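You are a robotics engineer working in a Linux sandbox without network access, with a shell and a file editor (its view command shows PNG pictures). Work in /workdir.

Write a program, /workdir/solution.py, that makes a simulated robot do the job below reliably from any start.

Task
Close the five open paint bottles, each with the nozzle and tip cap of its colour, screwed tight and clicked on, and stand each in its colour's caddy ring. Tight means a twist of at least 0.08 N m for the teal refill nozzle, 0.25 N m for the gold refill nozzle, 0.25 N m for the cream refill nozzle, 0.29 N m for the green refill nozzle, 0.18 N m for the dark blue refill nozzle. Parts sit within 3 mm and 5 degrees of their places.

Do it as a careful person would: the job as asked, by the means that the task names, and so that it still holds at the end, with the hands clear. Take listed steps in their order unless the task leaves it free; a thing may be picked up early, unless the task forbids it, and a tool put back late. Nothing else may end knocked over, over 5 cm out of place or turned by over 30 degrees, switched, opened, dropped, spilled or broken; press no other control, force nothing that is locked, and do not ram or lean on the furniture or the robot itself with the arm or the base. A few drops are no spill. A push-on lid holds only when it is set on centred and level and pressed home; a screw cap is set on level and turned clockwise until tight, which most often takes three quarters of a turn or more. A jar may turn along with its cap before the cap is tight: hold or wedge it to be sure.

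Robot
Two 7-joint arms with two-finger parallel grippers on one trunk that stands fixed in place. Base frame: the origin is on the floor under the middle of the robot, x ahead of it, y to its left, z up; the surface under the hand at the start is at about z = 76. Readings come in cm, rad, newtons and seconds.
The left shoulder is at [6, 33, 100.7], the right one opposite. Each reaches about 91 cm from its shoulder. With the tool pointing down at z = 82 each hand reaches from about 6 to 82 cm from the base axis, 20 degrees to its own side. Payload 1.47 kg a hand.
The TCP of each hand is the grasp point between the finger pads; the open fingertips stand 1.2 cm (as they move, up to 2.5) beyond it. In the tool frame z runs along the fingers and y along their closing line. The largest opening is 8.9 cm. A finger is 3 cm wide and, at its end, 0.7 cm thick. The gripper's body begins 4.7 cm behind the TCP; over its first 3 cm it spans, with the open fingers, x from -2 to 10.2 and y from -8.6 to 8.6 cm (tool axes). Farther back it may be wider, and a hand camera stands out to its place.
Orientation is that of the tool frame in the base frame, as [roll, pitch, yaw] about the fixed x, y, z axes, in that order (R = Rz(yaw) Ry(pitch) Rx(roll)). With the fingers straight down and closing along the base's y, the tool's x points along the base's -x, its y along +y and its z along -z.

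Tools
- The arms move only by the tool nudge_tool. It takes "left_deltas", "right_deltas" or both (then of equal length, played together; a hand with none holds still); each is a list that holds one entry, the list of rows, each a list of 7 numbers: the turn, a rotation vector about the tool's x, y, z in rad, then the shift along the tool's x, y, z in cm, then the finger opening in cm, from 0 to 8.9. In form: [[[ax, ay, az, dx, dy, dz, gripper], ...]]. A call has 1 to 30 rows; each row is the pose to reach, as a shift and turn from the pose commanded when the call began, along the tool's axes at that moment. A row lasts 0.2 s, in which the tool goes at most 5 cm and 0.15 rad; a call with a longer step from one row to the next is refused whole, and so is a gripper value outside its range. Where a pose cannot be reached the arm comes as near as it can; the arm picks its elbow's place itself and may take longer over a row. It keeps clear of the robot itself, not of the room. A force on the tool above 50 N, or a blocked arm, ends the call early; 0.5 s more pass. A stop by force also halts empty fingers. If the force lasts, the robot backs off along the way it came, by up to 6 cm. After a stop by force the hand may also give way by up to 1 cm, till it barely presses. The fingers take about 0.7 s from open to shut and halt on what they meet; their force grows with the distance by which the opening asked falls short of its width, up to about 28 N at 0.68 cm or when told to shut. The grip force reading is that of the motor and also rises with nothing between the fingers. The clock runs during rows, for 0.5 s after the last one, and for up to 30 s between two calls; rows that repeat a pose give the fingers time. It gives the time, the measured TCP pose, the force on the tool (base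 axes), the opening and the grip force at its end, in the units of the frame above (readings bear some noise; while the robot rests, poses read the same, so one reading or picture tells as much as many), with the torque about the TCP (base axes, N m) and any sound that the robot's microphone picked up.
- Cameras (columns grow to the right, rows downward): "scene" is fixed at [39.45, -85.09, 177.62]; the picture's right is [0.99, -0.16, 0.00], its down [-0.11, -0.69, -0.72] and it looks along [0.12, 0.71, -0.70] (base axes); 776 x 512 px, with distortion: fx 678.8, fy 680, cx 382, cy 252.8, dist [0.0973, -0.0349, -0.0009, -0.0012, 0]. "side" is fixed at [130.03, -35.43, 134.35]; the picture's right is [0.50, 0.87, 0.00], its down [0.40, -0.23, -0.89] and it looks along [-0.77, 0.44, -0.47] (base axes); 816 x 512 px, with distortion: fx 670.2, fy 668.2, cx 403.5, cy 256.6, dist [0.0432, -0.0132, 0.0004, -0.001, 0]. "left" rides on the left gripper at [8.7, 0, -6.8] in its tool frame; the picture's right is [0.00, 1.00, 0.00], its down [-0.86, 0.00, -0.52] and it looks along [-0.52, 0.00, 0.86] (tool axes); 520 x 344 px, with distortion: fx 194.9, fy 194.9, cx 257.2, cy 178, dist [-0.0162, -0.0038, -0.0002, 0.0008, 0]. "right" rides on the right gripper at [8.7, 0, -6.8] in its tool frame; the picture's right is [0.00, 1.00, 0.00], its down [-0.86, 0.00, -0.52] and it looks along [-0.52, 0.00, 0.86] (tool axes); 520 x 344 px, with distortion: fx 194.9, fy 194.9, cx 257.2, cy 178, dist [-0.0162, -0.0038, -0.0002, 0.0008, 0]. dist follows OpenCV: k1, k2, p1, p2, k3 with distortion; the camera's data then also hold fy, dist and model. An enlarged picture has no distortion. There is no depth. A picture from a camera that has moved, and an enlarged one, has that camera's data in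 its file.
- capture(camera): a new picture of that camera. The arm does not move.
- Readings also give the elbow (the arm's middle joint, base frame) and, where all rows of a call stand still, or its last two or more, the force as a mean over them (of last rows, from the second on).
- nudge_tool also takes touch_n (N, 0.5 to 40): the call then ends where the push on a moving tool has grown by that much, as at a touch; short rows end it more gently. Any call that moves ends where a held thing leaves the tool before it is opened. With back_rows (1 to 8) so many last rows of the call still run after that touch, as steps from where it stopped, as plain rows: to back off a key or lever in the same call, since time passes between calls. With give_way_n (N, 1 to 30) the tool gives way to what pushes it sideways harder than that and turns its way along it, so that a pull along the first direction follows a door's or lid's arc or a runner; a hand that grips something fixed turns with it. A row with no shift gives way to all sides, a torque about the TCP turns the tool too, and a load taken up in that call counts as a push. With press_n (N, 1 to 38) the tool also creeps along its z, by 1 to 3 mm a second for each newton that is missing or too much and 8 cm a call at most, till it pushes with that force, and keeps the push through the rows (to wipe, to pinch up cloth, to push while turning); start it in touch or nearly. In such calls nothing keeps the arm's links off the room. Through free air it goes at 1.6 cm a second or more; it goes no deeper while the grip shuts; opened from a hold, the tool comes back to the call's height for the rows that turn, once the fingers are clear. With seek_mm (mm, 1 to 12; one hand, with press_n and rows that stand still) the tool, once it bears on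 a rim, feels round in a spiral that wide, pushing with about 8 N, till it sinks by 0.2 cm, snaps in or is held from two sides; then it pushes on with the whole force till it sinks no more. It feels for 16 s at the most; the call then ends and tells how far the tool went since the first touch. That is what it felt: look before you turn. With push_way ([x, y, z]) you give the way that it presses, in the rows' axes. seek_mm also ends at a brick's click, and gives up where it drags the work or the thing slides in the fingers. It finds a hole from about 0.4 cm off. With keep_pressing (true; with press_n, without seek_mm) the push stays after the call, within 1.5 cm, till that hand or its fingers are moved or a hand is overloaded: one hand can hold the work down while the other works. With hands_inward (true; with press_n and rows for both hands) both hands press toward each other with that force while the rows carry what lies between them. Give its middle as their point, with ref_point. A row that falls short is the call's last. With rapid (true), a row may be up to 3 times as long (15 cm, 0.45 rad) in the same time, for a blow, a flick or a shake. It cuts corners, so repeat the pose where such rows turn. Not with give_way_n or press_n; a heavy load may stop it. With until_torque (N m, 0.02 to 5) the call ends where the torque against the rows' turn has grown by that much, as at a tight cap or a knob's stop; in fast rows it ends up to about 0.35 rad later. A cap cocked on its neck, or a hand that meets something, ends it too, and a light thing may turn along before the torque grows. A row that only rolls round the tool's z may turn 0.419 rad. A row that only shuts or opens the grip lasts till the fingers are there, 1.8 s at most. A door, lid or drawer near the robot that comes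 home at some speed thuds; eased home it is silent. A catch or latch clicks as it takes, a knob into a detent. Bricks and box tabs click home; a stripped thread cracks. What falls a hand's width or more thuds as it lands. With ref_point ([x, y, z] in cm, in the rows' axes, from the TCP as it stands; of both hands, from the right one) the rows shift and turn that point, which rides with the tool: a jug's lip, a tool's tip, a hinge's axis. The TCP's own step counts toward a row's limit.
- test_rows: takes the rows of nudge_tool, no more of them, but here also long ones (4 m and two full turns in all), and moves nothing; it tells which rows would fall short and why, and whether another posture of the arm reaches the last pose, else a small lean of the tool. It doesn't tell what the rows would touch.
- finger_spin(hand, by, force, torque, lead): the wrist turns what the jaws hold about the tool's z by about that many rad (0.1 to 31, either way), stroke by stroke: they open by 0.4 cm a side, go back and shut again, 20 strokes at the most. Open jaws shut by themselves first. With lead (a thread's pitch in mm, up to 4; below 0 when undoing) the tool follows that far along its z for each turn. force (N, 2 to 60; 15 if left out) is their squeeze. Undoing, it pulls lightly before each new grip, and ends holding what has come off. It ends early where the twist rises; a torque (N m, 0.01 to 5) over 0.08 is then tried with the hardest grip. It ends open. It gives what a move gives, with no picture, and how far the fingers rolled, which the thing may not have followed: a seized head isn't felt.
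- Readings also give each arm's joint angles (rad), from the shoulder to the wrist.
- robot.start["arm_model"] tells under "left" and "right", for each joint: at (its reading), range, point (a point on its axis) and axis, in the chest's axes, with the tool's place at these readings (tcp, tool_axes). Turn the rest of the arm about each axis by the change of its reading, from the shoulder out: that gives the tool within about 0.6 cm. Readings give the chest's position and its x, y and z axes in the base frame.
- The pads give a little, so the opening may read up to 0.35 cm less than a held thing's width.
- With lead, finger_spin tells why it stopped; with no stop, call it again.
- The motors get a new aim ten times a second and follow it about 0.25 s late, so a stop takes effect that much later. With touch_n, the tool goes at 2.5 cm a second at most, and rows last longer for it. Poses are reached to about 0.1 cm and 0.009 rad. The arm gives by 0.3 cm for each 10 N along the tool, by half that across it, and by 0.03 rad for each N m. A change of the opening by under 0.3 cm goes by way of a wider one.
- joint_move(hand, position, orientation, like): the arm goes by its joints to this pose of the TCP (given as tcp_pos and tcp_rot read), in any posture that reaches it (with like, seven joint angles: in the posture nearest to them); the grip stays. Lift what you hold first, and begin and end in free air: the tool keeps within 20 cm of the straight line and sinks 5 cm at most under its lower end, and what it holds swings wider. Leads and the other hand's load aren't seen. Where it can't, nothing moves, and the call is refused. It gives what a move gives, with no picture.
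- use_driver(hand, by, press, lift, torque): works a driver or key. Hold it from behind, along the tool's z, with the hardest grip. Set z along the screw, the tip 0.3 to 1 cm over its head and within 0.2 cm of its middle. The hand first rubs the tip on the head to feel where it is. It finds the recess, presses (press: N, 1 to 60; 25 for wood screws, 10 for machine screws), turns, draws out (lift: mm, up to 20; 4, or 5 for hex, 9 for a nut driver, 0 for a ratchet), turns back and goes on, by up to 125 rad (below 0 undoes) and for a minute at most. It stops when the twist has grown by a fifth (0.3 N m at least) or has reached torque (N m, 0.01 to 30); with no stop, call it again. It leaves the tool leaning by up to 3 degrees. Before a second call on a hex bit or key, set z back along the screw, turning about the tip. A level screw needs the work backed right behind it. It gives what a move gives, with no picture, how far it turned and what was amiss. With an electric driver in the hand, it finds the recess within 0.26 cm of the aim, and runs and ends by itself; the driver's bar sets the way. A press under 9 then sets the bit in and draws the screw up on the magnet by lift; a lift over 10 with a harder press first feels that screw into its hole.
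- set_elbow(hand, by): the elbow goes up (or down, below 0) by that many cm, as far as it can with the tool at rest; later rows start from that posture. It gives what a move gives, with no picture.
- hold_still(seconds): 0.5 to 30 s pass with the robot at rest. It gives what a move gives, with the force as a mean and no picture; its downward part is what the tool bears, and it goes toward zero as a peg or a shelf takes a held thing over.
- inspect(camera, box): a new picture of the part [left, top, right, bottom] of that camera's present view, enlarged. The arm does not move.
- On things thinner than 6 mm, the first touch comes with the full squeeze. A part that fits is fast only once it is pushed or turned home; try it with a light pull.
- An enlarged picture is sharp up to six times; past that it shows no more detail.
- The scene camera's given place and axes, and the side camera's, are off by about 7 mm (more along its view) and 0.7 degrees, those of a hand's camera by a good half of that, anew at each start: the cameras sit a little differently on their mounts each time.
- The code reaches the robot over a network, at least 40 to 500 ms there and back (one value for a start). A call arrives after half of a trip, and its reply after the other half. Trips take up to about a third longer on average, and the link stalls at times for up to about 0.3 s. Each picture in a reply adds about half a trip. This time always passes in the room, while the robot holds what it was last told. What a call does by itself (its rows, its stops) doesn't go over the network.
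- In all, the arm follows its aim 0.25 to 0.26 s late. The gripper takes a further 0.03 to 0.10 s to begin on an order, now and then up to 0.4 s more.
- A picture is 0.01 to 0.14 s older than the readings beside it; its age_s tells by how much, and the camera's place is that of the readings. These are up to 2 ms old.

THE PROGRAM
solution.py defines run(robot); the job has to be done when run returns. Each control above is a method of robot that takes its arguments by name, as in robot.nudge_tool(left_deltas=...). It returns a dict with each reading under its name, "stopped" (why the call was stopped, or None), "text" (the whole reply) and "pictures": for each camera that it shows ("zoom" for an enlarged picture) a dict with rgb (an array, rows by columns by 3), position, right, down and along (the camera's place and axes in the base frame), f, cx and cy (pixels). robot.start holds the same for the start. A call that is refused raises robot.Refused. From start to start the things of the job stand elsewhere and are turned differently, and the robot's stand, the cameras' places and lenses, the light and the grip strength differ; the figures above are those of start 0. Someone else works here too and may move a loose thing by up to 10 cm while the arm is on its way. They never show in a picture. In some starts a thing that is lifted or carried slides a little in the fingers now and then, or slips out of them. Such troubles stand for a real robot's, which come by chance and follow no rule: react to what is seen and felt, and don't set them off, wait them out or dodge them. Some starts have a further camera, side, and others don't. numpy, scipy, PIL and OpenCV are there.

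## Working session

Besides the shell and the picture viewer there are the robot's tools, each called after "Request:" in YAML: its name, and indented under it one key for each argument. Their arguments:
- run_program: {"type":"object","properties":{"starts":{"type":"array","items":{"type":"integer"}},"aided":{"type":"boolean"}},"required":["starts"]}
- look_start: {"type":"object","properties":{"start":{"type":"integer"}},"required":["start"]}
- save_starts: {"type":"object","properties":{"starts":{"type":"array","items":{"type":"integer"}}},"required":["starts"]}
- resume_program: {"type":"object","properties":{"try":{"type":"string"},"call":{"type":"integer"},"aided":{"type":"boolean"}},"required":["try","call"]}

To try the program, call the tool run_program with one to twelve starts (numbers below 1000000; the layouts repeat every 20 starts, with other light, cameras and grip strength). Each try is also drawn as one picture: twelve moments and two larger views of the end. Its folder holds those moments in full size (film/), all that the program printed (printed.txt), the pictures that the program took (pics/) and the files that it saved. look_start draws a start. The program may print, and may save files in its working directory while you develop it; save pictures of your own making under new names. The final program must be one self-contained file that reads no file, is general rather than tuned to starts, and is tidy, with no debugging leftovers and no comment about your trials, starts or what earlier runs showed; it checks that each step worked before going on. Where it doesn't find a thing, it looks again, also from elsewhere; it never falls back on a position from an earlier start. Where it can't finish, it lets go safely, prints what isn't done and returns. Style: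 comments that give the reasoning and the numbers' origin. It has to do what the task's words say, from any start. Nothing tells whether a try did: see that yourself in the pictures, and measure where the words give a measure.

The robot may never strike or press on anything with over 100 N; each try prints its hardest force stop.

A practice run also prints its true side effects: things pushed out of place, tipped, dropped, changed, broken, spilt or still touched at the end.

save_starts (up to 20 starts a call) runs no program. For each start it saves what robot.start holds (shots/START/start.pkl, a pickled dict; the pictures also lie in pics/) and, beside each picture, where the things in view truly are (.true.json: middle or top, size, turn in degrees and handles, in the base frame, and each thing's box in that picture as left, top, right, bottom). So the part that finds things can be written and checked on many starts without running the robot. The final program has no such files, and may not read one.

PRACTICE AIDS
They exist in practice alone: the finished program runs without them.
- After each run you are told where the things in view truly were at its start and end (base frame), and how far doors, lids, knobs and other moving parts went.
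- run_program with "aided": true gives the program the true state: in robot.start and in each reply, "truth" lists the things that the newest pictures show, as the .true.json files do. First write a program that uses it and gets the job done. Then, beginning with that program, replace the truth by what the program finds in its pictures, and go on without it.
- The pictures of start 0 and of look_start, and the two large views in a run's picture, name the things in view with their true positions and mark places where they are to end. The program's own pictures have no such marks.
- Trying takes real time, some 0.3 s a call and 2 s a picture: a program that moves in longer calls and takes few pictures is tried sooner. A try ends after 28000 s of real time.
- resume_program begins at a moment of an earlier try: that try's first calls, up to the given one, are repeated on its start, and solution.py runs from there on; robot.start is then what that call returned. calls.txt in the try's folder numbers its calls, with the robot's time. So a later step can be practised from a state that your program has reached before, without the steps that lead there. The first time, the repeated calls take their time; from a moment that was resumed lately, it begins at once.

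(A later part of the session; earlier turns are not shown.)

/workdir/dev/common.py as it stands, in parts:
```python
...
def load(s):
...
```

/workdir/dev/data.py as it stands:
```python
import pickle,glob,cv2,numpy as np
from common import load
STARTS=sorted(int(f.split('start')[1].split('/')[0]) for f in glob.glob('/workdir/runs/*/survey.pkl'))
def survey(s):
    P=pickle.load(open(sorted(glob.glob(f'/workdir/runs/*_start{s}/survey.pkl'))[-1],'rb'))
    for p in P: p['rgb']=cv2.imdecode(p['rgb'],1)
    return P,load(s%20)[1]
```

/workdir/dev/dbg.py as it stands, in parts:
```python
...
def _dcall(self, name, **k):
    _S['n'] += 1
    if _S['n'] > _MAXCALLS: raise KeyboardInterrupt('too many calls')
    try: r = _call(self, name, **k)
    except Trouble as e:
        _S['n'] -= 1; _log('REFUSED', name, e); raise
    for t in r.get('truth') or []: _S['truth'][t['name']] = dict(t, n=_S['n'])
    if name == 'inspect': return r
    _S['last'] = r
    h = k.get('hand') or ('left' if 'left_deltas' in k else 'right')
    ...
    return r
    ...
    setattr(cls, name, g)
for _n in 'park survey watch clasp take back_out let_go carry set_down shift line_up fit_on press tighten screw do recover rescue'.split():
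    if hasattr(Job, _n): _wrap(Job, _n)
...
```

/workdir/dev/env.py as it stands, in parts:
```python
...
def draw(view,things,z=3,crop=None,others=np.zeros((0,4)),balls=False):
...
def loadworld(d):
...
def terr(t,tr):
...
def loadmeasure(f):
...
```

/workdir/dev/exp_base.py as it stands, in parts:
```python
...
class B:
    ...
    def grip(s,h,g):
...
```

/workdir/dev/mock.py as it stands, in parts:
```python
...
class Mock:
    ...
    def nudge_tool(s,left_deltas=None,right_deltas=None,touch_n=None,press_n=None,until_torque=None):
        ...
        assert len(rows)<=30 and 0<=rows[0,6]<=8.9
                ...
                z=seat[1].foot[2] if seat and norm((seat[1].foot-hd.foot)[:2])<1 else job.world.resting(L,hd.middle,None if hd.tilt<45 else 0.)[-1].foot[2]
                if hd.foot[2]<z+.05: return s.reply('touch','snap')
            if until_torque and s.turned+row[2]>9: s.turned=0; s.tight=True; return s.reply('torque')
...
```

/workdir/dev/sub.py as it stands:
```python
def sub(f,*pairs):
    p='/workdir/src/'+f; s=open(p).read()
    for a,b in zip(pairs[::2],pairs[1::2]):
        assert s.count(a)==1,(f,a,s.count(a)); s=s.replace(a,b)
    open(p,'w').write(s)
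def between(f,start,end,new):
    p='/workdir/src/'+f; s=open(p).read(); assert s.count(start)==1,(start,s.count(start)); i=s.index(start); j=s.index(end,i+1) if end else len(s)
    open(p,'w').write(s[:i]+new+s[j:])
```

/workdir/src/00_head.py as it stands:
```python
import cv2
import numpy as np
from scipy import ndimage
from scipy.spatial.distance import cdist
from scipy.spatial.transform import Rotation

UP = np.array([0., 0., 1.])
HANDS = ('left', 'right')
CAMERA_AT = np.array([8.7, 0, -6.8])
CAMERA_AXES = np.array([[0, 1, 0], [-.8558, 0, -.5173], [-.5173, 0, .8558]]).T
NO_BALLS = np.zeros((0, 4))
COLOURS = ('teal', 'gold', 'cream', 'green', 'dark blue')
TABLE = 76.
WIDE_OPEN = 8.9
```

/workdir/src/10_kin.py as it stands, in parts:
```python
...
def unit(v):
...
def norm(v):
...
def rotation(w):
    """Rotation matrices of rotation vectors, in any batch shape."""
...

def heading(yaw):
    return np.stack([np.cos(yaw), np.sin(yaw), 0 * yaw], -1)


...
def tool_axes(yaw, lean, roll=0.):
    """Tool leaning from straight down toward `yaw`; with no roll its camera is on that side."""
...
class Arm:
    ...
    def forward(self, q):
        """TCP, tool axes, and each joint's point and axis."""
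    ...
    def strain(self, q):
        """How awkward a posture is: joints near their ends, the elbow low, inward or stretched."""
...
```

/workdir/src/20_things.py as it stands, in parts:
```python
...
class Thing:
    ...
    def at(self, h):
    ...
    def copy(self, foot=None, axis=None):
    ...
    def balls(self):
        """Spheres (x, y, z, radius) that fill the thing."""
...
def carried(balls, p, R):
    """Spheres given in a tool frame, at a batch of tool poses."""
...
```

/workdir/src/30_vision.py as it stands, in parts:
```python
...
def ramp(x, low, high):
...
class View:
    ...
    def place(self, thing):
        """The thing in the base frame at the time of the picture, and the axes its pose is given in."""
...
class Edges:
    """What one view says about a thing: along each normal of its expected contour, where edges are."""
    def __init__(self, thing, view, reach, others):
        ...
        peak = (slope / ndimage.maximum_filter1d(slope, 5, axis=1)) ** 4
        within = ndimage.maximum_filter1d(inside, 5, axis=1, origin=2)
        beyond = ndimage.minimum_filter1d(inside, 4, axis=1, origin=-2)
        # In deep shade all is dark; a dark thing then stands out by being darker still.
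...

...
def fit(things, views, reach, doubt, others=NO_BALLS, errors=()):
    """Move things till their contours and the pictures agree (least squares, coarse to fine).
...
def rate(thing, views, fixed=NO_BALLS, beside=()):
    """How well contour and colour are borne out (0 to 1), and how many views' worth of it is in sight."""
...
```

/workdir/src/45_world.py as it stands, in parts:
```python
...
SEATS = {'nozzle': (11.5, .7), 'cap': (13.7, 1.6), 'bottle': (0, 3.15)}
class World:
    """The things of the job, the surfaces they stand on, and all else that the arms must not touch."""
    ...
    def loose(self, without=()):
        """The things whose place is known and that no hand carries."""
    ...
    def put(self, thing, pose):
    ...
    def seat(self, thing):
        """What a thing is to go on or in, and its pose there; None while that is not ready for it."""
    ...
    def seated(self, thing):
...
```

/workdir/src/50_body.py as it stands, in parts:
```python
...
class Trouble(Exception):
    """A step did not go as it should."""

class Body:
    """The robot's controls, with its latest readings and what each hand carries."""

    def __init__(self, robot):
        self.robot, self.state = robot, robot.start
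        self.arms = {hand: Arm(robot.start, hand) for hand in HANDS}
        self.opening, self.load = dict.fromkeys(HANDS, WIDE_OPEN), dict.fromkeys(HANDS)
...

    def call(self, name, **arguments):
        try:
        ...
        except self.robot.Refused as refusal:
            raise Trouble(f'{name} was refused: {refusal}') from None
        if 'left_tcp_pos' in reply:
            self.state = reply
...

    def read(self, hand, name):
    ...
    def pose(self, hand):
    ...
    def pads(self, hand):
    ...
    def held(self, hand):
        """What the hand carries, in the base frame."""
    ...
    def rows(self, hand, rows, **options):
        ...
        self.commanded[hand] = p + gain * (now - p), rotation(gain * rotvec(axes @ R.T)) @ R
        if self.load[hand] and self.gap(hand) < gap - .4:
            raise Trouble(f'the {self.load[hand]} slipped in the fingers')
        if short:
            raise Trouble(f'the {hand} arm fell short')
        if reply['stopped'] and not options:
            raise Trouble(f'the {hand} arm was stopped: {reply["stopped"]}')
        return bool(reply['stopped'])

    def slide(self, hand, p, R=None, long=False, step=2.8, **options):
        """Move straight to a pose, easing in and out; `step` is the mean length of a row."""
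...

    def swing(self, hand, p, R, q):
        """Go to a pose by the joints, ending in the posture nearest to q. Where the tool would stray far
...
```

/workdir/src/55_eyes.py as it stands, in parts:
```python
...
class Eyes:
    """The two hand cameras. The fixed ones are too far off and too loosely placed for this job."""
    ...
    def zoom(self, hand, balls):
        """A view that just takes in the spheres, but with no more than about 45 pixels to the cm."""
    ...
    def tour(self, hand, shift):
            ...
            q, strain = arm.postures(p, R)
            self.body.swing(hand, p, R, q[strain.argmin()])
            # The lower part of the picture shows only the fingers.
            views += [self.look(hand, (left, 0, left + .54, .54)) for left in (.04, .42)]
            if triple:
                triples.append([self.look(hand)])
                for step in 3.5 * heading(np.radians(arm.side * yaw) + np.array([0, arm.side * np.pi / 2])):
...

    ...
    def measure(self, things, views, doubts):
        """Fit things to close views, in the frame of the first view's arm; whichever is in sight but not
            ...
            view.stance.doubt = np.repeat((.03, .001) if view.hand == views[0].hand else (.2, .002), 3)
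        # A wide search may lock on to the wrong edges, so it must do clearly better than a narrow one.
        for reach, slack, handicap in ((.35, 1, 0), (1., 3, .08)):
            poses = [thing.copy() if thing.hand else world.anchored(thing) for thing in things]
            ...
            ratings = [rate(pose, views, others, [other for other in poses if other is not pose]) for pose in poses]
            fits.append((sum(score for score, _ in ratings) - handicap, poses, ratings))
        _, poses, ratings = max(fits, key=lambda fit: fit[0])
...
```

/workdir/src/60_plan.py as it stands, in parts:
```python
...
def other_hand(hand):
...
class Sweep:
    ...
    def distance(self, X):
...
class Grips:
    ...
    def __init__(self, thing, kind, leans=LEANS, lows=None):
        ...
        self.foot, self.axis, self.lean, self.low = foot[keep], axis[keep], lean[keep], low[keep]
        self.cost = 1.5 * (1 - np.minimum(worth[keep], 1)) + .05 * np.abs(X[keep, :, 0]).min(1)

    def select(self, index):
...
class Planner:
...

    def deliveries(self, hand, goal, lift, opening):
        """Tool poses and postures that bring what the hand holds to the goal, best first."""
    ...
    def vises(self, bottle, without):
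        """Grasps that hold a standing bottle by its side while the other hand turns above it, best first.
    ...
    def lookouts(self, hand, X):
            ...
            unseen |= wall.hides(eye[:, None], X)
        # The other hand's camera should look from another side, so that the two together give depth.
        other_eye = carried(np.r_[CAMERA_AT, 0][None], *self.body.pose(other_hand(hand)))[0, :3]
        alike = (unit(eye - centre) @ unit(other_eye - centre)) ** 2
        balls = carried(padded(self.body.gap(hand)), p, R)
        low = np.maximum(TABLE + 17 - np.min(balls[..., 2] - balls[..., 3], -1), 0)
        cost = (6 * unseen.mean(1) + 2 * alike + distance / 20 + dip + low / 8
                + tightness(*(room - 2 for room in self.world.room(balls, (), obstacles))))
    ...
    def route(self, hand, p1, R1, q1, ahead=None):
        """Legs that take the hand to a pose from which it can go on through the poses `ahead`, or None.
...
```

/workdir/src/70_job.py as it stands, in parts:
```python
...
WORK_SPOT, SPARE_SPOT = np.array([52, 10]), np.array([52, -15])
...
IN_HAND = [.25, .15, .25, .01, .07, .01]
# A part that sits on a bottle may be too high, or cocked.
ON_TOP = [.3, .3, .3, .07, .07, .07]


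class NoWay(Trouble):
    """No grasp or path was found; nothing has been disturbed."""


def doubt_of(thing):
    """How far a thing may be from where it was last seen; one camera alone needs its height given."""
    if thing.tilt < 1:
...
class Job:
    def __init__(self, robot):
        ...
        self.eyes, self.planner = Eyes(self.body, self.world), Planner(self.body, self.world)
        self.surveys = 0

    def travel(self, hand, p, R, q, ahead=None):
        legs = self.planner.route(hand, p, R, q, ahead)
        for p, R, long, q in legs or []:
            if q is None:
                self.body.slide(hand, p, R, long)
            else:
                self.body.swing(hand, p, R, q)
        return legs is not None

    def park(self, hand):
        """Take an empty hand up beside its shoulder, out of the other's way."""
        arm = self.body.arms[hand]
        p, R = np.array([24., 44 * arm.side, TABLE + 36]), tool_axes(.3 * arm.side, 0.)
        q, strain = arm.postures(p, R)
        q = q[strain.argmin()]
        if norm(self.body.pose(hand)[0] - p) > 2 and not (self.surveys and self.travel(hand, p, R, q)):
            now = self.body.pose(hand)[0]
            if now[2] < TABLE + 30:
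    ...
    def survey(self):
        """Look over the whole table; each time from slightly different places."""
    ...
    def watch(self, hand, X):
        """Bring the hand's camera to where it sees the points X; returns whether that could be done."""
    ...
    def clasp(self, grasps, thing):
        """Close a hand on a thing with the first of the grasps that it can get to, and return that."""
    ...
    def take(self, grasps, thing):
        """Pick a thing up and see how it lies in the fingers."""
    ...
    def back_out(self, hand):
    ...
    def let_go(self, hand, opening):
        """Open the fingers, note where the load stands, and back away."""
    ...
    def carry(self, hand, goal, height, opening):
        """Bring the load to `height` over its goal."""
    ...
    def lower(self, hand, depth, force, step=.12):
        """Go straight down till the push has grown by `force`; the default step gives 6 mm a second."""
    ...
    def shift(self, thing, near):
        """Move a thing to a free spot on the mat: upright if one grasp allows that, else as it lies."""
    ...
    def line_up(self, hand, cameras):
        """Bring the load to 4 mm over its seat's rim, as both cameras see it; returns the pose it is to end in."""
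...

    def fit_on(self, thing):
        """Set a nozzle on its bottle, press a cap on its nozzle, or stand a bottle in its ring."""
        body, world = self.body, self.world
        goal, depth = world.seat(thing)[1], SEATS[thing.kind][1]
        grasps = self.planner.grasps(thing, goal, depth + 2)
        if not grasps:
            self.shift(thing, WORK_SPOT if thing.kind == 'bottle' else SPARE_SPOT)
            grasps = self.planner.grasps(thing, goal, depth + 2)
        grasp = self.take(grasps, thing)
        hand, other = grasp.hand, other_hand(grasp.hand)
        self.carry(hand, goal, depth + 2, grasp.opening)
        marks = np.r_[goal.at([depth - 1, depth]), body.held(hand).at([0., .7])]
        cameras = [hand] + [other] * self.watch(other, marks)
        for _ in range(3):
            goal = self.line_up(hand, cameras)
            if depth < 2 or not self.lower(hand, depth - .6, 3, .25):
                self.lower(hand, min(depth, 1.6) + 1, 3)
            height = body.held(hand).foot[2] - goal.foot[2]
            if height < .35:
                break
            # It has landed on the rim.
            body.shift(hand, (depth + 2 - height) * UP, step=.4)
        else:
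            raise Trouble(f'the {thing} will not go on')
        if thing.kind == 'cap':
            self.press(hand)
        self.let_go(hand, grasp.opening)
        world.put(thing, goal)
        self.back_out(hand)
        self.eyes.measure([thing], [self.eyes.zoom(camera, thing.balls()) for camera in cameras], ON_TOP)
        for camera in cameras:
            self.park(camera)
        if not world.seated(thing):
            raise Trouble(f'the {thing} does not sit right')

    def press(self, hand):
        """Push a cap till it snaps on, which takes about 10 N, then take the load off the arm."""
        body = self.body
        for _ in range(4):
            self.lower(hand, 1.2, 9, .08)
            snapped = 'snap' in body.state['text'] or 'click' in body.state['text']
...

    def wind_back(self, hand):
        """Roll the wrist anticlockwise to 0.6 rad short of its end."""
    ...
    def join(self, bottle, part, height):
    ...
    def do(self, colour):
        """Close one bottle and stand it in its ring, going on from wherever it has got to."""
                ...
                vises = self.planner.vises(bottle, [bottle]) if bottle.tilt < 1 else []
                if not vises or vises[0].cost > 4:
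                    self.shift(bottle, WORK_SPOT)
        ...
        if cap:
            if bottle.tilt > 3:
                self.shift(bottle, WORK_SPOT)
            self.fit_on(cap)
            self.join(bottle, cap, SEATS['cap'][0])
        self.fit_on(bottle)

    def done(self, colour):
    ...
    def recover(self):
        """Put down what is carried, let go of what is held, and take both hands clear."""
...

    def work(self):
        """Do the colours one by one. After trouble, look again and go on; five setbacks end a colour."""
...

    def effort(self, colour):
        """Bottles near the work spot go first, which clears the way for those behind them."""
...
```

```bash
cd /workdir; cp -r src /tmp/src_bak_ctx5; cat > /tmp/ed1.py <<'EOF'
exec(open('/workdir/dev/sub.py').read())
sub('30_vision.py', '''        within = ndimage.maximum_filter1d(inside, 5, axis=1, origin=2)
''', '''        # Seen along its axis, a thing's glossy wall mirrors the table and loses its own colour.
        glancing = ramp(norm(np.cross(unit(X - eye), thing.axis)), .45, .25)
        within = np.maximum(ndimage.maximum_filter1d(inside, 5, axis=1, origin=2), .7 * glancing[:, None])
''')
sub('50_body.py', '''class Body:
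''', '''class NoWay(Trouble):
    """A grasp or a path was not found or not reached; nothing has been disturbed."""


class Body:
''', '''        self.robot, self.state = robot, robot.start
''', '''        self.robot, self.state, self.clicks = robot, robot.start, 0
''', '''            raise Trouble(f'{name} was refused: {refusal}') from None
''', '''            raise NoWay(f'{name} was refused ({refusal})') from None
        self.clicks += any(line.startswith('heard') and ('snap' in line or 'click' in line)
                           for line in reply.get('text', '').split('\\n'))
''', '''            raise Trouble(f'the {hand} arm fell short')
''', '''            raise NoWay(f'the {hand} arm fell short')
''')
between('50_body.py', '    def swing(', None, '''    def swing(self, hand, p, R, q, retries=2):
        """Go to a pose by the joints, ending in the posture nearest to q. Where the tool would stray far
        from the straight line the robot picks a path of its own or refuses, so such a move is made in halves."""
        path = np.linspace(self.posture(hand), q, 13)
        P, axes = self.arms[hand].forward(path)[:2]
        if norm(P - np.linspace(P[0], P[-1], 13)).max() < 15 and P[:, 2].min() > min(P[0, 2], P[-1, 2]) - 3.5:
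            try:
                return self.joint_move(hand, p, R, q)
            except NoWay:
                retries -= 1
                if retries < 0:
                    raise
        self.swing(hand, P[6], axes[6], path[6], retries)
        self.swing(hand, p, R, q, retries)

    def joint_move(self, hand, p, R, q):
        gap = self.gap(hand)
        reply = self.call('joint_move', hand=hand, position=p.tolist(), like=q.tolist(),
                          orientation=euler(R).tolist())
        self.corrections[hand], self.commanded[hand] = (np.zeros(3), np.eye(3)), (p, R)
        if reply['stopped'] or norm(self.pose(hand)[0] - p) > .5:
            self.commanded[hand] = self.pose(hand)
            self.check_grip(hand, gap)
            raise Trouble(f'the {hand} arm did not arrive ({reply["stopped"]})')
        self.check_grip(hand, gap)

    def check_grip(self, hand, gap):
        """The fingers close in when what they held has gone, or has slid to a thinner part."""
        if self.load[hand] and self.gap(hand) < gap - .4:
            raise Trouble(f'the {self.load[hand]} slipped in the fingers')
''')
sub('50_body.py', '''        if self.load[hand] and self.gap(hand) < gap - .4:
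            raise Trouble(f'the {self.load[hand]} slipped in the fingers')
        if short:''', '''        self.check_grip(hand, gap)
        if short:''', "was stopped: {reply[\"stopped\"]}'", "was stopped ({reply[\"stopped\"]})'")
sub('10_kin.py', '''def heading(yaw):''', '''def euler(R):
    """Roll, pitch and yaw; yaw comes last, from what is left, so that it is right at any pitch."""
    roll, pitch = np.arctan2(R[2, 1], R[2, 2]), np.arcsin(np.clip(-R[2, 0], -1, 1))
    rest = R @ (rotation([0, pitch, 0]) @ rotation([roll, 0, 0])).T
    return np.array([roll, pitch, np.arctan2(rest[1, 0], rest[0, 0])])


def heading(yaw):''')
sub('55_eyes.py', '''            self.body.swing(hand, p, R, q[strain.argmin()])
''', '''            try:
                self.body.swing(hand, p, R, q[strain.argmin()])
            except NoWay:
                continue
''')
sub('70_job.py', '''class NoWay(Trouble):
    """No grasp or path was found; nothing has been disturbed."""


''', '')
between('70_job.py', '    def travel(', '    def park(', '''    def travel(self, hand, p, R, q, ahead=None):
        """Take a hand to a pose; returns whether there was a way. Where the arm does not follow the
        plan, it is planned anew from where it has got to."""
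        for _ in range(2):
            legs = self.planner.route(hand, p, R, q, ahead)
            try:
                for position, axes, long, posture in legs or []:
                    if posture is None:
                        self.body.slide(hand, position, axes, long)
                    else:
                        self.body.swing(hand, position, axes, posture)
                return legs is not None
            except NoWay:
                continue
        return False

''')
EOF
python /tmp/ed1.py; grep -n "heard" runs/013_start0/calls.txt | head -3; python - <<'EOF'
import pickle
d=pickle.load(open('/workdir/shots/0/start.pkl','rb')); print(d['text'][:1200])
EOF
```

```text
t: 0.0
left_tcp_pos: [39.28, 24.5, 108.69]
left_tcp_rot: [-3.142, 0.0, 3.142]
left_contact_force: [-0.2, 0.1, 0.1]
left_torque: [0.0, 0.0, -0.03]
left_finger_gap: 8.85
left_grasp_force: 0.0
left_joint angles: [0.613, -0.476, -0.274, 2.131, -0.126, 1.473, -2.763]
left_elbow: [-0.64, 39.13, 128.92]
right_tcp_pos: [37.16, -12.39, 110.85]
right_tcp_rot: [3.142, 0.0, 3.141]
right_contact_force: [-0.1, 0.9, 0.1]
right_torque: [0.0, -0.01, -0.05]
right_finger_gap: 8.87
right_grasp_force: 0.1
right_joint angles: [1.021, -0.37, -0.344, 1.977, -0.122, 1.513, -2.436]
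right_elbow: [4.29, -38.88, 129.6]
chest position: [-0.01, -0.01, 100.71]
chest axes: [[1.0, -0.0002, 0.0], [0.0002, 1.0, 0.0], [0.0, 0.0, 1.0]]
```

```bash
cd /workdir; cat > /tmp/ed2.py <<'EOF'
exec(open('/workdir/dev/sub.py').read())
sub('60_plan.py', '''        # The other hand's camera should look from another side, so that the two together give depth.
        other_eye = carried(np.r_[CAMERA_AT, 0][None], *self.body.pose(other_hand(hand)))[0, :3]
        alike = (unit(eye - centre) @ unit(other_eye - centre)) ** 2
''', '''        # The working hand's own camera gives no depth, and hardly shows a tilt in the plane of its pads.
        (tcp, axes), sides = self.body.pose(other_hand(hand)), unit(eye - centre)
        alike = 2 * (sides @ unit(tcp + axes @ CAMERA_AT - centre)) ** 2 - 1.5 * np.abs(sides @ axes[:, 1])
''', '''6 * unseen.mean(1) + 2 * alike +''', '''6 * unseen.mean(1) + alike +''')
between('70_job.py', '    def fit_on(', '    def wind_back(', '''    def fit_on(self, thing):
        """Set a nozzle on its bottle, press a cap on its nozzle, or stand a bottle in its ring."""
        body, world = self.body, self.world
        goal, depth = world.seat(thing)[1], SEATS[thing.kind][1]
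        grasps = self.planner.grasps(thing, goal, depth + 2)
        if not grasps:
            self.shift(thing, WORK_SPOT if thing.kind == 'bottle' else SPARE_SPOT)
            grasps = self.planner.grasps(thing, goal, depth + 2)
        grasp = self.take(grasps, thing)
        hand, other = grasp.hand, other_hand(grasp.hand)
        self.carry(hand, goal, depth + 2, grasp.opening)
        marks = np.r_[goal.at([depth - 1, depth]), body.held(hand).at([0., .7])]
        cameras = [hand] + [other] * self.watch(other, marks)
        for _ in range(3):
            goal = self.line_up(hand, cameras)
            if depth < 2 or not self.lower(hand, depth - .6, 3, .25):
                self.lower(hand, min(depth, 1.6) + 1, 3)
            height = body.held(hand).foot[2] - goal.foot[2]
            if height < .35:
                break
            # It has landed on the rim.
            body.shift(hand, (depth + 2 - height) * UP, step=.4)
        else:
            raise Trouble(f'the {thing} will not go on')
        if thing.kind == 'cap':
            self.press(hand, thing, (9, 13))
        self.let_go(hand, grasp.opening)
        world.put(thing, goal)
        self.back_out(hand)
        self.eyes.measure([thing], [self.eyes.zoom(camera, thing.balls()) for camera in cameras],
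                          ON_TOP if thing.kind == 'nozzle' else doubt_of(thing))
        for camera in cameras:
            self.park(camera)
        if not world.seated(thing):
            raise Trouble(f'the {thing} does not sit right')

    def press(self, hand, cap, forces):
        """Push a cap down with these forces in turn till it is heard to snap on, which takes about 10 N.
        Arm and pads give by up to 0.9 mm for each newton. Returns whether the last push was borne."""
        clicks = self.body.clicks
        for force in forces:
            borne = self.lower(hand, .4 + .09 * force, force, .08)
            if self.body.clicks > clicks:
                self.clicked.add(cap)
                break
        if not borne and self.body.read(hand, 'contact_force')[2] > 3:
            self.body.shift(hand, .05 * self.body.read(hand, 'contact_force')[2] * UP, step=.2)
        return borne

    def press_again(self, cap):
        """Press a cap that sits loose on its nozzle, in a fresh grip. One that bears twice the force
        of the snap without a sound is on already."""
        grasp = self.clasp(self.planner.grasps(cap, cap, 0), cap)
        if self.press(grasp.hand, cap, (10, 15, 22)):
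            self.clicked.add(cap)
        self.let_go(grasp.hand, grasp.opening)
        self.back_out(grasp.hand)
        self.eyes.measure([cap], [self.eyes.zoom(grasp.hand, cap.balls())], doubt_of(cap))
        self.park(grasp.hand)
        if cap not in self.clicked or not self.world.seated(cap):
            raise Trouble(f'the {cap} did not click on')

''')
sub('70_job.py', '''        self.surveys = 0
''', '''        self.surveys, self.clicked = 0, set()
''', '''            if bottle.tilt > 3:
                self.shift(bottle, WORK_SPOT)
            self.fit_on(cap)
            self.join(bottle, cap, SEATS['cap'][0])
        self.fit_on(bottle)
''', '''            if not world.seated(cap):
                self.clicked.discard(cap)
                if bottle.tilt > 3:
                    self.shift(bottle, WORK_SPOT)
                self.fit_on(cap)
            if cap not in self.clicked:
                self.press_again(cap)
            self.join(bottle, cap, SEATS['cap'][0])
        self.make_room(world.seat(bottle)[1])
        self.fit_on(bottle)

    def make_room(self, bottle):
        """Fetch out the parts that will be hard to get at once this bottle stands in its ring."""
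        for thing in self.world.loose():
            if (thing.kind != 'ring' and thing.colour != bottle.colour and bottle.distance(thing.middle) < 20
                    and not self.world.seated(thing)):
                later = self.planner.ease(thing, [bottle])
                if later > AWKWARD and later > self.planner.ease(thing, []) + 1:
                    with suppress(NoWay):
                        self.shift(thing, WORK_SPOT if thing.kind == 'bottle' else SPARE_SPOT)
                    self.recover()
''', '''                if not vises or vises[0].cost > 4:''', '''                if not vises or vises[0].cost > AWKWARD:''',
'''# A part that sits on a bottle may be too high, or cocked.
''', '''# Easy grasps cost 1.5 to 3; above this, a finger or a joint has little to spare.
AWKWARD = 4
# A part that sits on a bottle may be too high, or cocked.
''')
between('70_job.py', '    def work(', '    def effort(', '''    def review(self):
        """A last look at the caddy: each bottle that was stood in it must still be there, closed."""
        for colour in filter(self.done, COLOURS):
            bottle = self.world.things['bottle', colour]
            marks = bottle.at([5., 10., 15.])
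            if colour == COLOURS[0] or not self.eyes.sees('left', marks):
                self.watch('left', marks)
            self.eyes.measure([bottle], [self.eyes.zoom('left', bottle.balls())], doubt_of(bottle))
        self.park('left')

    def work(self):
        """Do the colours one by one. After trouble, look again and go on; five setbacks end a colour."""
        setbacks, stale, reviews = dict.fromkeys(COLOURS, 0), True, 0
        while True:
            colours = [colour for colour in COLOURS if not self.done(colour) and setbacks[colour] < 5]
            try:
                if not colours:
                    reviews += 1
                    if reviews < 3:
                        self.review()
                    if all(self.done(colour) or setbacks[colour] >= 5 for colour in COLOURS):
                        return
                    continue
                colour = colours[0]
                if stale:
                    self.survey()
                colour = min(colours, key=lambda colour: 40 * setbacks[colour] + self.effort(colour))
                if not self.done(colour):
                    self.do(colour)
                stale = False
            except Trouble as trouble:
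                print(f'{colour}: {trouble}.')
                setbacks[colour] += 1
                stale = not isinstance(trouble, NoWay) or setbacks[colour] > 1
                self.recover()

''')
sub('60_plan.py', '''    def deliveries(''', '''    def ease(self, thing, extra):
        """The cost of the easiest way to lift a thing, with further obstacles about."""
        return min((grasp.cost for grasp in self.grasps(thing, thing, 1.2, extra)), default=99)

    def deliveries(''')
sub('00_head.py', 'import cv2\n', 'from contextlib import suppress\n\nimport cv2\n')
EOF
python /tmp/ed2.py
```

```text
(no output)
```

```bash
cd /workdir; cat > /tmp/ed3.py <<'EOF'
exec(open('/workdir/dev/sub.py').read())
between('70_job.py', '    def review(', '    def effort(', '''    def review(self):
        """A last look along the caddy: each bottle that was stood in it must still be there, closed."""
        bottles = [self.world.things['bottle', colour] for colour in filter(self.done, COLOURS)]
        marks = np.concatenate([bottle.at([7., 15.]) for bottle in bottles])
        for hand in HANDS if marks[:, 1].mean() > 0 else HANDS[::-1]:
            if self.watch(hand, marks):
                for bottle in bottles:
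                    self.eyes.measure([bottle], [self.eyes.zoom(hand, bottle.balls())], doubt_of(bottle))
                return self.park(hand)

    def work(self):
        """Do the colours one by one. After trouble, look again and go on; five setbacks end a colour."""
        setbacks, stale = dict.fromkeys(COLOURS, 0), True
        while colours := [colour for colour in COLOURS if not self.done(colour) and setbacks[colour] < 5]:
            colour = colours[0]
            try:
                if stale:
                    self.survey()
                colour = min(colours, key=lambda colour: 40 * setbacks[colour] + self.effort(colour))
                if not self.done(colour):
                    self.do(colour)
                if colours == [colour] and self.done(colour):
                    self.review()
                stale = False
            except Trouble as trouble:
                print(f'{colour}: {trouble}.')
                setbacks[colour] += 1
                stale = not isinstance(trouble, NoWay) or setbacks[colour] > 1
                self.recover()

''')
EOF
python /tmp/ed3.py; python --version
sed -i "s/return s.reply('touch','snap')/return s.reply('touch','heard: snap')/" dev/mock.py
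sed -i "s/for _n in 'park survey/for _n in 'review make_room press_again park survey/; s/_log('REFUSED', name, e)/_log('REFUSED', name, e, k if name == 'joint_move' else '', self.posture(k.get('hand', 'left')))/" dev/dbg.py
export OMP_NUM_THREADS=1 OPENBLAS_NUM_THREADS=1
cat > /tmp/t1.py <<'EOF'
exec(open('/workdir/dev/env.py').read())
R=Rotation.random(50,random_state=1).as_matrix(); print(max(np.abs(Rotation.from_euler('xyz',euler(r)).as_matrix()-r).max() for r in list(R)+[tool_axes(.3,np.pi/2),tool_axes(1.,np.pi/2,np.pi)]))
for run in ('013_start0','013_start9','013_start11'):
  for f in sorted(glob.glob(f'/workdir/runs/{run}/m/*.pkl')):
    d=loadmeasure(f)
    if not d['things'][0].hand or len(d['things'])>1: continue
    E=Eyes.__new__(Eyes); W=E.world=World(); W.balls=lambda*a:d['others']
    t=d['things'][0]; b=t.copy(); E.measure([t],d['views'],*d['a'])
    p=d['views'][0].place(t)[0]; print(run,f[-7:-4],t,'moved',t.middle-b.middle,terr(p,d['truth']),'was %.1f'%d['views'][0].place(d['after'][0])[0].tilt,'rate %.2f'%rate(t,d['views'])[0])
EOF
python /tmp/t1.py
```

```text
Python 3.13.15
1.4901161063743396e-08
013_start0 002 teal nozzle moved [-0.05  0.07 -0.28] err [0.02 0.14 0.1 ] tilt 1.1/1 was 1.1 rate 0.72
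013_start0 010 teal cap moved [-0.04  0.03  0.01] err [ 0.05 -0.09 -0.1 ] tilt 0.1/0 was 0.2 rate 0.60
013_start0 015 teal bottle moved [ 0.05 -0.03  0.2 ] err [-0.09  0.08 -0.07] tilt 3.3/1 was 0.9 rate 0.45
013_start0 020 green nozzle moved [-0.03  0.07 -0.15] err [-0.15  0.02  0.05] tilt 0.6/1 was 0.6 rate 0.28
013_start0 028 green cap moved [-0.12  0.03 -0.22] err [-0.26  0.22  0.02] tilt 0.8/0 was 0.6 rate 0.34
013_start0 033 green bottle moved [-0.1   0.02  0.19] err [-0.19  0.05  0.04] tilt 0.6/0 was 3.7 rate 0.35
013_start0 038 dark blue nozzle moved [-0.08 -0.01 -0.07] err [-0.26  0.16 -0.01] tilt 3.2/1 was 3.6 rate 0.40
013_start9 002 dark blue nozzle moved [ 0.04  0.24 -0.13] err [ 0.17  0.27 -0.07] tilt 3.6/2 was 3.3 rate 0.53
013_start9 010 dark blue cap moved [-0.59  0.2  -0.05] err [ 0.54  0.   -0.25] tilt 22.0/0 was 22.9 rate 0.49
013_start9 013 dark blue cap moved [-0.02  0.02  0.06] err [ 0.1  -0.34 -0.09] tilt 0.9/23 was 0.9 rate 0.63
013_start9 016 dark blue cap moved [-0.07  0.15 -0.11] err [ 0.29  0.14 -0.02] tilt 0.8/1 was 0.9 rate 0.53
013_start11 002 dark blue nozzle moved [-0.03  0.04 -0.09] err [-0.13  0.08 -0.  ] tilt 2.4/0 was 1.3 rate 0.56
013_start11 010 dark blue cap moved [-0.07  0.03 -0.12] err [-0.13  0.17  0.11] tilt 0.5/1 was 0.5 rate 0.66
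013_start11 015 dark blue bottle moved [0.05 0.01 0.11] err [-0.03  0.12  0.01] tilt 1.6/0 was 1.7 rate 0.27
013_start11 020 teal nozzle moved [ 0.02 -0.01 -0.19] err [-0.18 -0.02  0.14] tilt 1.9/2 was 1.8 rate 0.71
013_start11 028 teal cap moved [-0.12  0.04 -0.18] err [ 0.06 -0.02 -0.01] tilt 0.6/0 was 0.7 rate 0.85
013_start11 033 teal bottle moved [ 0.01  0.03 -0.07] err [-0.23  0.11  0.07] tilt 0.7/0 was 0.7 rate 0.34
013_start11 038 green nozzle moved [-0.02  0.03 -0.07] err [-0.14  0.03 -0.03] tilt 0.2/0 was 0.1 rate 0.38
```

```bash
cd /workdir; export OMP_NUM_THREADS=1 OPENBLAS_NUM_THREADS=1
cat > /tmp/t2.py <<'EOF'
exec(open('/workdir/dev/env.py').read())
d=loadmeasure('/workdir/runs/013_start9/m/010.pkl'); v=d['views'][0]; t=d['things'][0]; ims=[draw(v,[t],3,400)]
print(t.foot,t.axis, v.mount.value)
for reach,slack in ((.35,1),(1,3)):
    p=t.copy(); v.stance.value=np.zeros(6); fit([p],[v],reach,np.multiply(IN_HAND,[slack,slack,1,slack,slack,slack]),d['others'],[v.stance]); print(p.foot,p.axis,rate(p,[v])); ims.append(draw(v,[p],3,400))
e=Edges(t,v,.35,d['others']); print(e.scale); ims.append(cv2.resize(cv2.cvtColor(np.uint8(255*e.strength),cv2.COLOR_GRAY2RGB),(400,400),interpolation=0))
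cv2.imwrite('/tmp/a.png',np.hstack(ims)[...,::-1])
EOF
python /tmp/t2.py
```

```text
[-1.64  0.    2.81] [ 0.5   0.   -0.87] [-0.2   0.07  0.01  0.    0.01  0.  ]
[-1.73  0.18  2.74] [ 0.5  -0.   -0.87] (np.float64(0.29507342252153), np.float64(0.6190476190476191))
[-2.54  0.19  2.48] [ 0.79  0.01 -0.61] (np.float64(0.5327677613721865), np.float64(0.8571428571428571))
44.2798073506654
```

View /tmp/a.png

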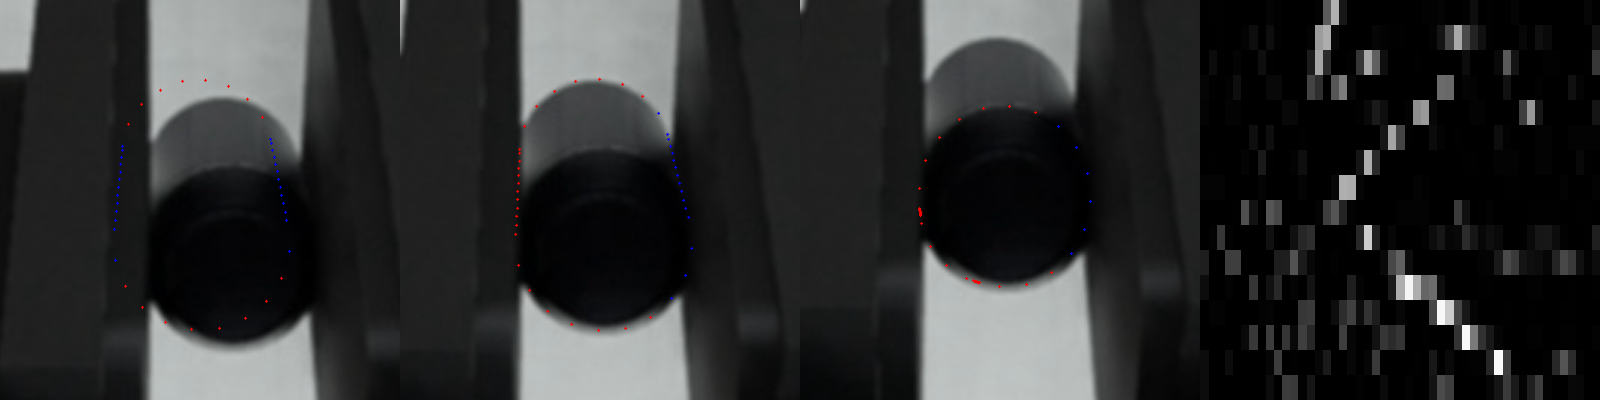

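```bash
cd /workdir; cat > /tmp/ed4.py <<'EOF'
exec(open('/workdir/dev/sub.py').read())
sub('55_eyes.py', '''        # A wide search may lock on to the wrong edges, so it must do clearly better than a narrow one.
        for reach, slack, handicap in ((.35, 1, 0), (1., 3, .08)):''', '''        # A wide search may lock on to the wrong edges, so it must rate twice as well as a narrow one.
        for reach, slack, credit in ((.35, 1, 2), (1., 3, 1)):''',
'''fits.append((sum(score for score, _ in ratings) - handicap, poses, ratings))''', '''fits.append((credit * np.prod([score + .03 for score, _ in ratings]), poses, ratings))''')
sub('60_plan.py', '''        self.cost = 1.5 * (1 - np.minimum(worth[keep], 1)) + .05 * np.abs(X[keep, :, 0]).min(1)
''', '''        # A camera that looks along the part's axis sees neither its tilt nor what lies under it.
        glancing = ramp(norm(np.cross(unit(X[keep, 15] - CAMERA_AT), self.axis)), .5, .25)
        self.cost = 1.5 * (1 - np.minimum(worth[keep], 1)) + .05 * np.abs(X[keep, :, 0]).min(1) + .5 * glancing
''')
EOF
python /tmp/ed4.py; export OMP_NUM_THREADS=1 OPENBLAS_NUM_THREADS=1
cat > /tmp/t1.py <<'EOF'
exec(open('/workdir/dev/env.py').read())
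for run in sys.argv[1:]:
  for f in sorted(glob.glob(f'/workdir/runs/{run}/m/*.pkl')):
    d=loadmeasure(f)
    E=Eyes.__new__(Eyes); W=E.world=loadworld(sorted(glob.glob(f'/workdir/runs/{run}/world*.pkl'))[0]); W.balls=lambda*a:d['others']
    T=d['things']; b=[t.copy() for t in T]
    try: E.measure(T,d['views'],*d['a'])
    except Trouble as e: print(run,f[-7:-4],e)
    for t,a in zip(T,d['after']):
      if norm(t.middle-a.middle)>.12 or norm(t.axis-a.axis)>.04:
        p=d['views'][0].place(t)[0]; print(run,f[-7:-4],t,'now',terr(p,d['truth']),'was',terr(d['views'][0].place(a)[0],d['truth']))
EOF
python /tmp/t1.py 013_start0 013_start9 013_start11; (python dev/mock.py 1 3 6 10 > /tmp/mockA.txt 2>&1 &) ; python dev/mock.py 12 14 16 17 > /tmp/mockB.txt 2>&1; sleep 20; cat /tmp/mockA.txt /tmp/mockB.txt | cut -c1-260
```

```text
013_start0 010 teal cap now err [ 0.07 -0.09 -0.02] tilt 0.2/0 was err [ 0.03 -0.06 -0.16] tilt 0.2/0
013_start0 033 green bottle now err [-0.19  0.05  0.04] tilt 0.6/0 was err [-0.44 -0.    0.01] tilt 3.7/0
013_start9 010 dark blue cap now err [0.17 0.19 0.01] tilt 0.0/0 was err [ 0.55  0.02 -0.21] tilt 22.9/0
013_start9 012 dark blue cap now err [ 0.22 -0.34 -0.02] tilt 1.2/22 was err [ 0.21 -0.4  -0.02] tilt 1.8/22
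013_start11 015 dark blue bottle now err [-0.03  0.12  0.01] tilt 1.6/0 was err [-0.08  0.06 -0.1 ] tilt 1.7/0
  teN:r c2.1 lean15 dip15 h3.1 #0 @[ 51. -15.]  teBv:r c1.5 lean-68 dip68 h8.4 #0 @[52. 17.]  teC:l c1.6 lean0 dip0 h2.7 #0 @[54. -3.]  teB:l c0.7 lean-30 dip30 h8.4 #0 @[52. 17.]
  grN:r c1.8 lean0 dip0 h2.7 #0 @[55. -9.]  grBv:r c1.5 lean-68 dip68 h8.4 #0 @[38. 17.]green: the right arm fell short.
While clearing up, the right arm fell short.
  grC:r c1.7 lean15 dip15 h3.0 #0 @[35. -9.]  grB:r c0.8 lean-30 dip30 h8.4 #0 @[38. 17.]
  daN:r c3.0 lean-30 dip30 h3.2 #0 @[ 51. -25.]  daBv:r c1.9 lean-68 dip68 h8.4 #0 @[47. 31.]  daC:l c1.9 lean-15 dip15 h3.0 #0 @[ 48. -10.]  daB:r c1.7 lean-30 dip30 h8.4 #0 @[47. 31.]
  crB:l c0.7 lean-15 dip15 h8.2 #0 @[69. 36.]  crN:r c1.7 lean0 dip0 h2.7 #0 @[ 59. -27.]  crBv:l c1.5 lean-68 dip68 h8.4 #0 @[51.  9.]  crC:r c1.9 lean-30 dip30 h3.2 #0 @[ 44. -18.]  crB:l c1.1 lean-30 dip30 h8.4 #0 @[51.  9.]
gold: the gold bottle cannot be moved.
gold: the gold bottle cannot be moved.
gold: the gold bottle cannot be moved.
gold: the gold bottle cannot be moved.
gold: the gold bottle cannot be moved.
layout 1 done [True, False, True, True, True] calls 385 sim t 915 loaded swings 0 cpu 93
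  grN:l c1.8 lean0 dip0 h2.7 #0 @[44. -1.]  grBv:r c1.5 lean-68 dip68 h8.4 #0 @[44. 14.]  grC:r c1.5 lean-15 dip15 h3.0 #0 @[57.  5.]  grB:r c0.8 lean-30 dip30 h8.4 #0 @[44. 14.]
  teN:l c1.6 lean0 dip0 h2.7 #0 @[56. -4.]  teBv:r c1.5 lean-68 dip68 h8.4 #0 @[60. 18.]  teC:r c1.9 lean-30 dip30 h3.2 #0 @[ 56. -15.]  teB:l c0.7 lean-30 dip30 h8.4 #0 @[60. 18.]
  daN:l c2.3 lean15 dip15 h3.1 #0 @[ 40. -15.]  daBv:r c1.9 lean-68 dip68 h8.4 #0 @[54. 27.]  daC:l c2.4 lean-30 dip30 h3.4 #0 @[ 48. -18.]  daB:r c1.6 lean-45 dip45 h8.3 #0 @[54. 27.]
  crB:l c0.7 lean-15 dip15 h8.2 #0 @[66. 33.]cream: the cream nozzle cannot be moved.
  goB:l c0.7 lean-15 dip15 h8.2 #0 @[72. 44.]  goN:r c1.9 lean-15 dip15 h3.1 #0 @[ 73. -17.]  goBv:l c1.5 lean-68 dip68 h8.4 #0 @[55. -6.]  goC:r c1.4 lean0 dip0 h2.7 #0 @[54.  5.]  goB:l c1.0 lean-30 dip30 h8.4 #0 @[55. -6.]
cream: the cream nozzle cannot be moved.
cream: the cream nozzle cannot be moved.
cream: the cream nozzle cannot be moved.
cream: the cream nozzle cannot be moved.
layout 3 done [True, True, False, True, True] calls 425 sim t 1001 loaded swings 0 cpu 96
  teN:r c2.1 lean0 dip0 h2.7 #0 @[ 54. -41.]  teBv:l c1.6 lean-68 dip68 h8.4 #0 @[58.  7.]  teC:l c1.4 lean0 dip0 h2.7 #0 @[52. -6.]  teB:l c0.7 lean-30 dip30 h8.4 #0 @[58.  7.]
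  daN:r c1.7 lean0 dip0 h2.7 #0 @[44. -5.]  daBv:r c1.4 lean-68 dip68 h8.4 #0 @[45. 11.]  daC:r c1.8 lean0 dip0 h2.7 #0 @[ 45. -32.]  daB:r c0.8 lean-30 dip30 h8.4 #0 @[45. 11.]
  goN:r c3.4 lean45 dip45 h3.1 #0 @[ 65. -29.]  goBv:r c2.3 lean-68 dip68 h8.4 #0 @[66. 23.]  goC:l c2.2 lean-30 dip30 h3.2 #0 @[ 57. -19.]gold: the left arm fell short.
While clearing up, the left arm fell short.
gold: the left arm fell short.
While clearing up, the left arm fell short.
  grB:l c2.1 lean75 dip16 h4.7 #0 @[50. 34.]  grN:r c1.6 lean0 dip0 h2.7 #0 @[57. -1.]  grBv:r c1.5 lean-68 dip68 h8.4 #0 @[52. 10.]  grC:r c1.4 lean0 dip0 h2.7 #0 @[ 56. -10.]  grB:r c1.1 lean-30 dip30 h8.4 #0 @[52. 10.]
  crB:l c0.8 lean15 dip15 h8.2 #0 @[73. 29.]  crN:r c1.8 lean0 dip0 h2.7 #0 @[ 63. -40.]  crBv:r c1.5 lean-68 dip68 h8.4 #0 @[52. 10.]  crC:r c1.7 lean0 dip0 h2.7 #0 @[ 44. -15.]  crB:l c1.3 lean-30 dip30 h8.4 #0 @[52. 10.]
gold: the left arm fell short.
While clearing up, the left arm fell short.
gold: the left arm fell short.
While clearing up, the left arm fell short.
gold: the left arm fell short.
While clearing up, the left arm fell short.
layout 6 done [True, False, True, True, True] calls 507 sim t 1165 loaded swings 1 cpu 105
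  teN:r c3.0 lean-30 dip30 h3.2 #0 @[ 34. -34.]  teBv:r c1.9 lean-68 dip68 h8.4 #0 @[56. 26.]  teC:l c1.6 lean0 dip0 h2.7 #0 @[49. -3.]  teB:l c1.0 lean-30 dip30 h8.4 #0 @[56. 26.]
  daN:r c1.6 lean0 dip0 h2.7 #0 @[ 51. -17.]  daBv:r c1.5 lean-68 dip68 h8.4 #1 @[56. -8.]  daC:r c1.6 lean0 dip0 h2.7 #0 @[ 38. -29.]  daB:r c0.7 lean-30 dip30 h8.4 #0 @[56. -8.]
  grN:r c2.9 lean-30 dip30 h3.2 #0 @[ 49. -39.]  grBv:r c1.8 lean-68 dip68 h8.4 #0 @[48. 29.]  grC:l c1.6 lean0 dip0 h2.7 #0 @[56.  1.]  grB:l c1.3 lean-30 dip30 h8.4 #0 @[48. 29.]
cream: the cream nozzle cannot be moved.
  goN:r c4.8 lean-45 dip45 h3.1 #0 @[ 65. -33.]  goBv:r c3.6 lean-68 dip68 h8.4 #0 @[65. 31.]  goC:l c1.4 lean0 dip0 h2.7 #0 @[44.  6.]  goB:l c1.5 lean0 dip0 h13.8 #0 @[65. 31.]
gold: there is no way to carry the gold bottle on.
  goB:l c1.6 lean0 dip0 h13.8 #0 @[56. 29.]
gold: there is no way to carry the gold bottle on.
  goB:l c1.6 lean0 dip0 h13.8 #0 @[56. 29.]
gold: there is no way to carry the gold bottle on.
cream: the cream nozzle cannot be moved.
  goB:l c1.6 lean0 dip0 h13.8 #0 @[56. 29.]
gold: there is no way to carry the gold bottle on.
cream: the cream nozzle cannot be moved.
  goB:l c1.6 lean0 dip0 h13.8 #0 @[56. 29.]
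gold: there is no way to carry the gold bottle on.
cream: the cream nozzle cannot be moved.
cream: the cream nozzle cannot be moved.
layout 12 done [True, False, False, True, True] calls 424 sim t 967 loaded swings 0 cpu 106
/workdir/src/50_body.py:25: UserWarning: Gimbal lock detected. Setting third angle to zero since it is not possible to uniquely determine all angles.
  reply = getattr(self.robot, name)(**arguments)
  grN:l c1.9 lean0 dip0 h2.7 #0 @[62. 10.]  grBv:r c1.4 lean-68 dip68 h8.4 #0 @[43. 10.]  grC:r c1.6 lean0 dip0 h2.7 #0 @[ 51. -10.]  grB:l c1.0 lean-30 dip30 h8.4 #0 @[43. 10.]
  daN:l c1.8 lean0 dip0 h2.7 #0 @[46. -6.]  daBv:r c1.6 lean-68 dip68 h8.4 #0 @[49. 20.]  daC:r c1.9 lean-30 dip30 h3.2 #0 @[ 54. -13.]  daB:l c1.4 lean-45 dip45 h6.8 #0 @[49. 20.]
  goB:l c0.6 lean-15 dip15 h8.2 #0 @[70. 30.]  goN:r c2.7 lean-90 dip21 h1.4 #0 @[ 67. -42.]  goBv:l c1.5 lean-68 dip68 h8.4 #0 @[55.  4.]  goC:l c1.4 lean0 dip0 h2.7 #0 @[50. 12.]  goB:r c0.8 lean-30 dip30 h8.4 #0 @[55.  4.]
  teB:l c2.2 lean75 dip15 h4.7 #0 @[50. 42.]  teN:r c1.7 lean0 dip0 h2.7 #0 @[ 63. -22.]  teBv:r c1.5 lean-68 dip68 h8.4 #0 @[52. 10.]  teC:r c1.5 lean0 dip0 h2.7 #0 @[ 56. -16.]  teB:r c1.1 lean-30 dip30 h8.4 #0 @[52. 10.]
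cream: the cream bottle cannot be moved.
cream: the cream bottle cannot be moved.
cream: the cream bottle cannot be moved.
cream: the cream bottle cannot be moved.
cream: the cream bottle cannot be moved.
layout 14 done [True, True, False, True, True] calls 404 sim t 937 loaded swings 2 cpu 82
  grN:r c2.4 lean15 dip15 h3.1 #1 @[ 52. -34.]  grBv:r c2.0 lean-68 dip68 h8.4 #0 @[39. 23.]  grC:r c2.1 lean-30 dip30 h3.2 #0 @[ 31. -25.]  grB:l c0.9 lean-30 dip30 h8.4 #0 @[39. 23.]
  teN:r c2.4 lean-30 dip30 h3.2 #0 @[ 36. -35.]  teBv:r c1.6 lean-68 dip68 h8.4 #0 @[32. 22.]  teC:l c1.4 lean0 dip0 h2.7 #0 @[36.  8.]  teB:l c0.9 lean-30 dip30 h8.4 #0 @[32. 22.]
  goB:l c0.7 lean15 dip15 h8.2 #0 @[61. 32.]  goN:r c1.9 lean0 dip0 h2.7 #0 @[ 53. -21.]  goBv:r c1.5 lean-68 dip68 h8.4 #0 @[46. 12.]  goC:l c1.3 lean0 dip0 h2.7 #0 @[45. 24.]  goB:l c1.0 lean-30 dip30 h8.4 #0 @[46. 12.]
  daN:l c2.1 lean0 dip0 h2.7 #0 @[48. -6.]  daBv:r c2.1 lean-68 dip68 h8.4 #0 @[32. 37.]  daC:l c2.2 lean-30 dip30 h3.2 #0 @[ 52. -14.]  daB:l c1.7 lean-30 dip30 h8.4 #0 @[32. 37.]
  crB:l c1.2 lean-30 dip14 h6.9 #0 @[65. 41.]  crN:r c1.7 lean0 dip0 h2.7 #0 @[ 57. -27.]  crBv:r c1.5 lean-68 dip68 h8.4 #0 @[45. 10.]  crC:r c1.5 lean0 dip0 h2.7 #0 @[33. -0.]  crB:l c1.4 lean0 dip0 h13.8 #0 @[45. 10.]
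layout 16 done [True, True, True, True, True] calls 526 sim t 1237 loaded swings 0 cpu 90
  grN:r c1.8 lean0 dip0 h2.7 #0 @[ 56. -20.]  grBv:l c1.5 lean-68 dip68 h8.4 #0 @[47. 11.]  grC:r c1.9 lean-15 dip15 h3.0 #0 @[40. -3.]  grB:r c1.0 lean-30 dip30 h8.4 #0 @[47. 11.]
  teN:l c2.2 lean-15 dip15 h3.1 #0 @[46. -4.]  teBv:r c1.5 lean-68 dip68 h8.4 #0 @[54. 18.]  teC:r c1.8 lean-30 dip30 h3.2 #0 @[ 54. -25.]  teB:l c0.8 lean-30 dip30 h8.4 #0 @[54. 18.]
  daN:r c1.6 lean0 dip0 h2.7 #0 @[ 56. -34.]  daBv:r c1.4 lean-68 dip68 h8.4 #0 @[44.  2.]  daC:r c1.3 lean0 dip0 h2.7 #0 @[50. -7.]  daB:r c1.0 lean-30 dip30 h8.4 #0 @[44.  2.]
  crN:r c2.3 lean-45 dip25 h2.7 #0 @[ 70. -27.]  crBv:r c2.1 lean-68 dip68 h8.4 #0 @[58. 26.]  crC:l c2.4 lean-30 dip30 h3.2 #0 @[ 47. -22.]  crB:l c1.1 lean-30 dip30 h8.4 #0 @[58. 26.]
  goB:l c0.7 lean-15 dip15 h8.2 #0 @[64. 42.]  goN:r c1.7 lean0 dip0 h2.7 #0 @[ 67. -16.]  goBv:r c1.5 lean-68 dip68 h8.4 #0 @[49. 10.]  goC:l c1.6 lean0 dip0 h2.7 #0 @[ 36. -14.]  goB:l c1.5 lean0 dip0 h13.8 #0 @[49. 10.]
layout 17 done [True, True, True, True, True] calls 500 sim t 1166 loaded swings 0 cpu 91
```

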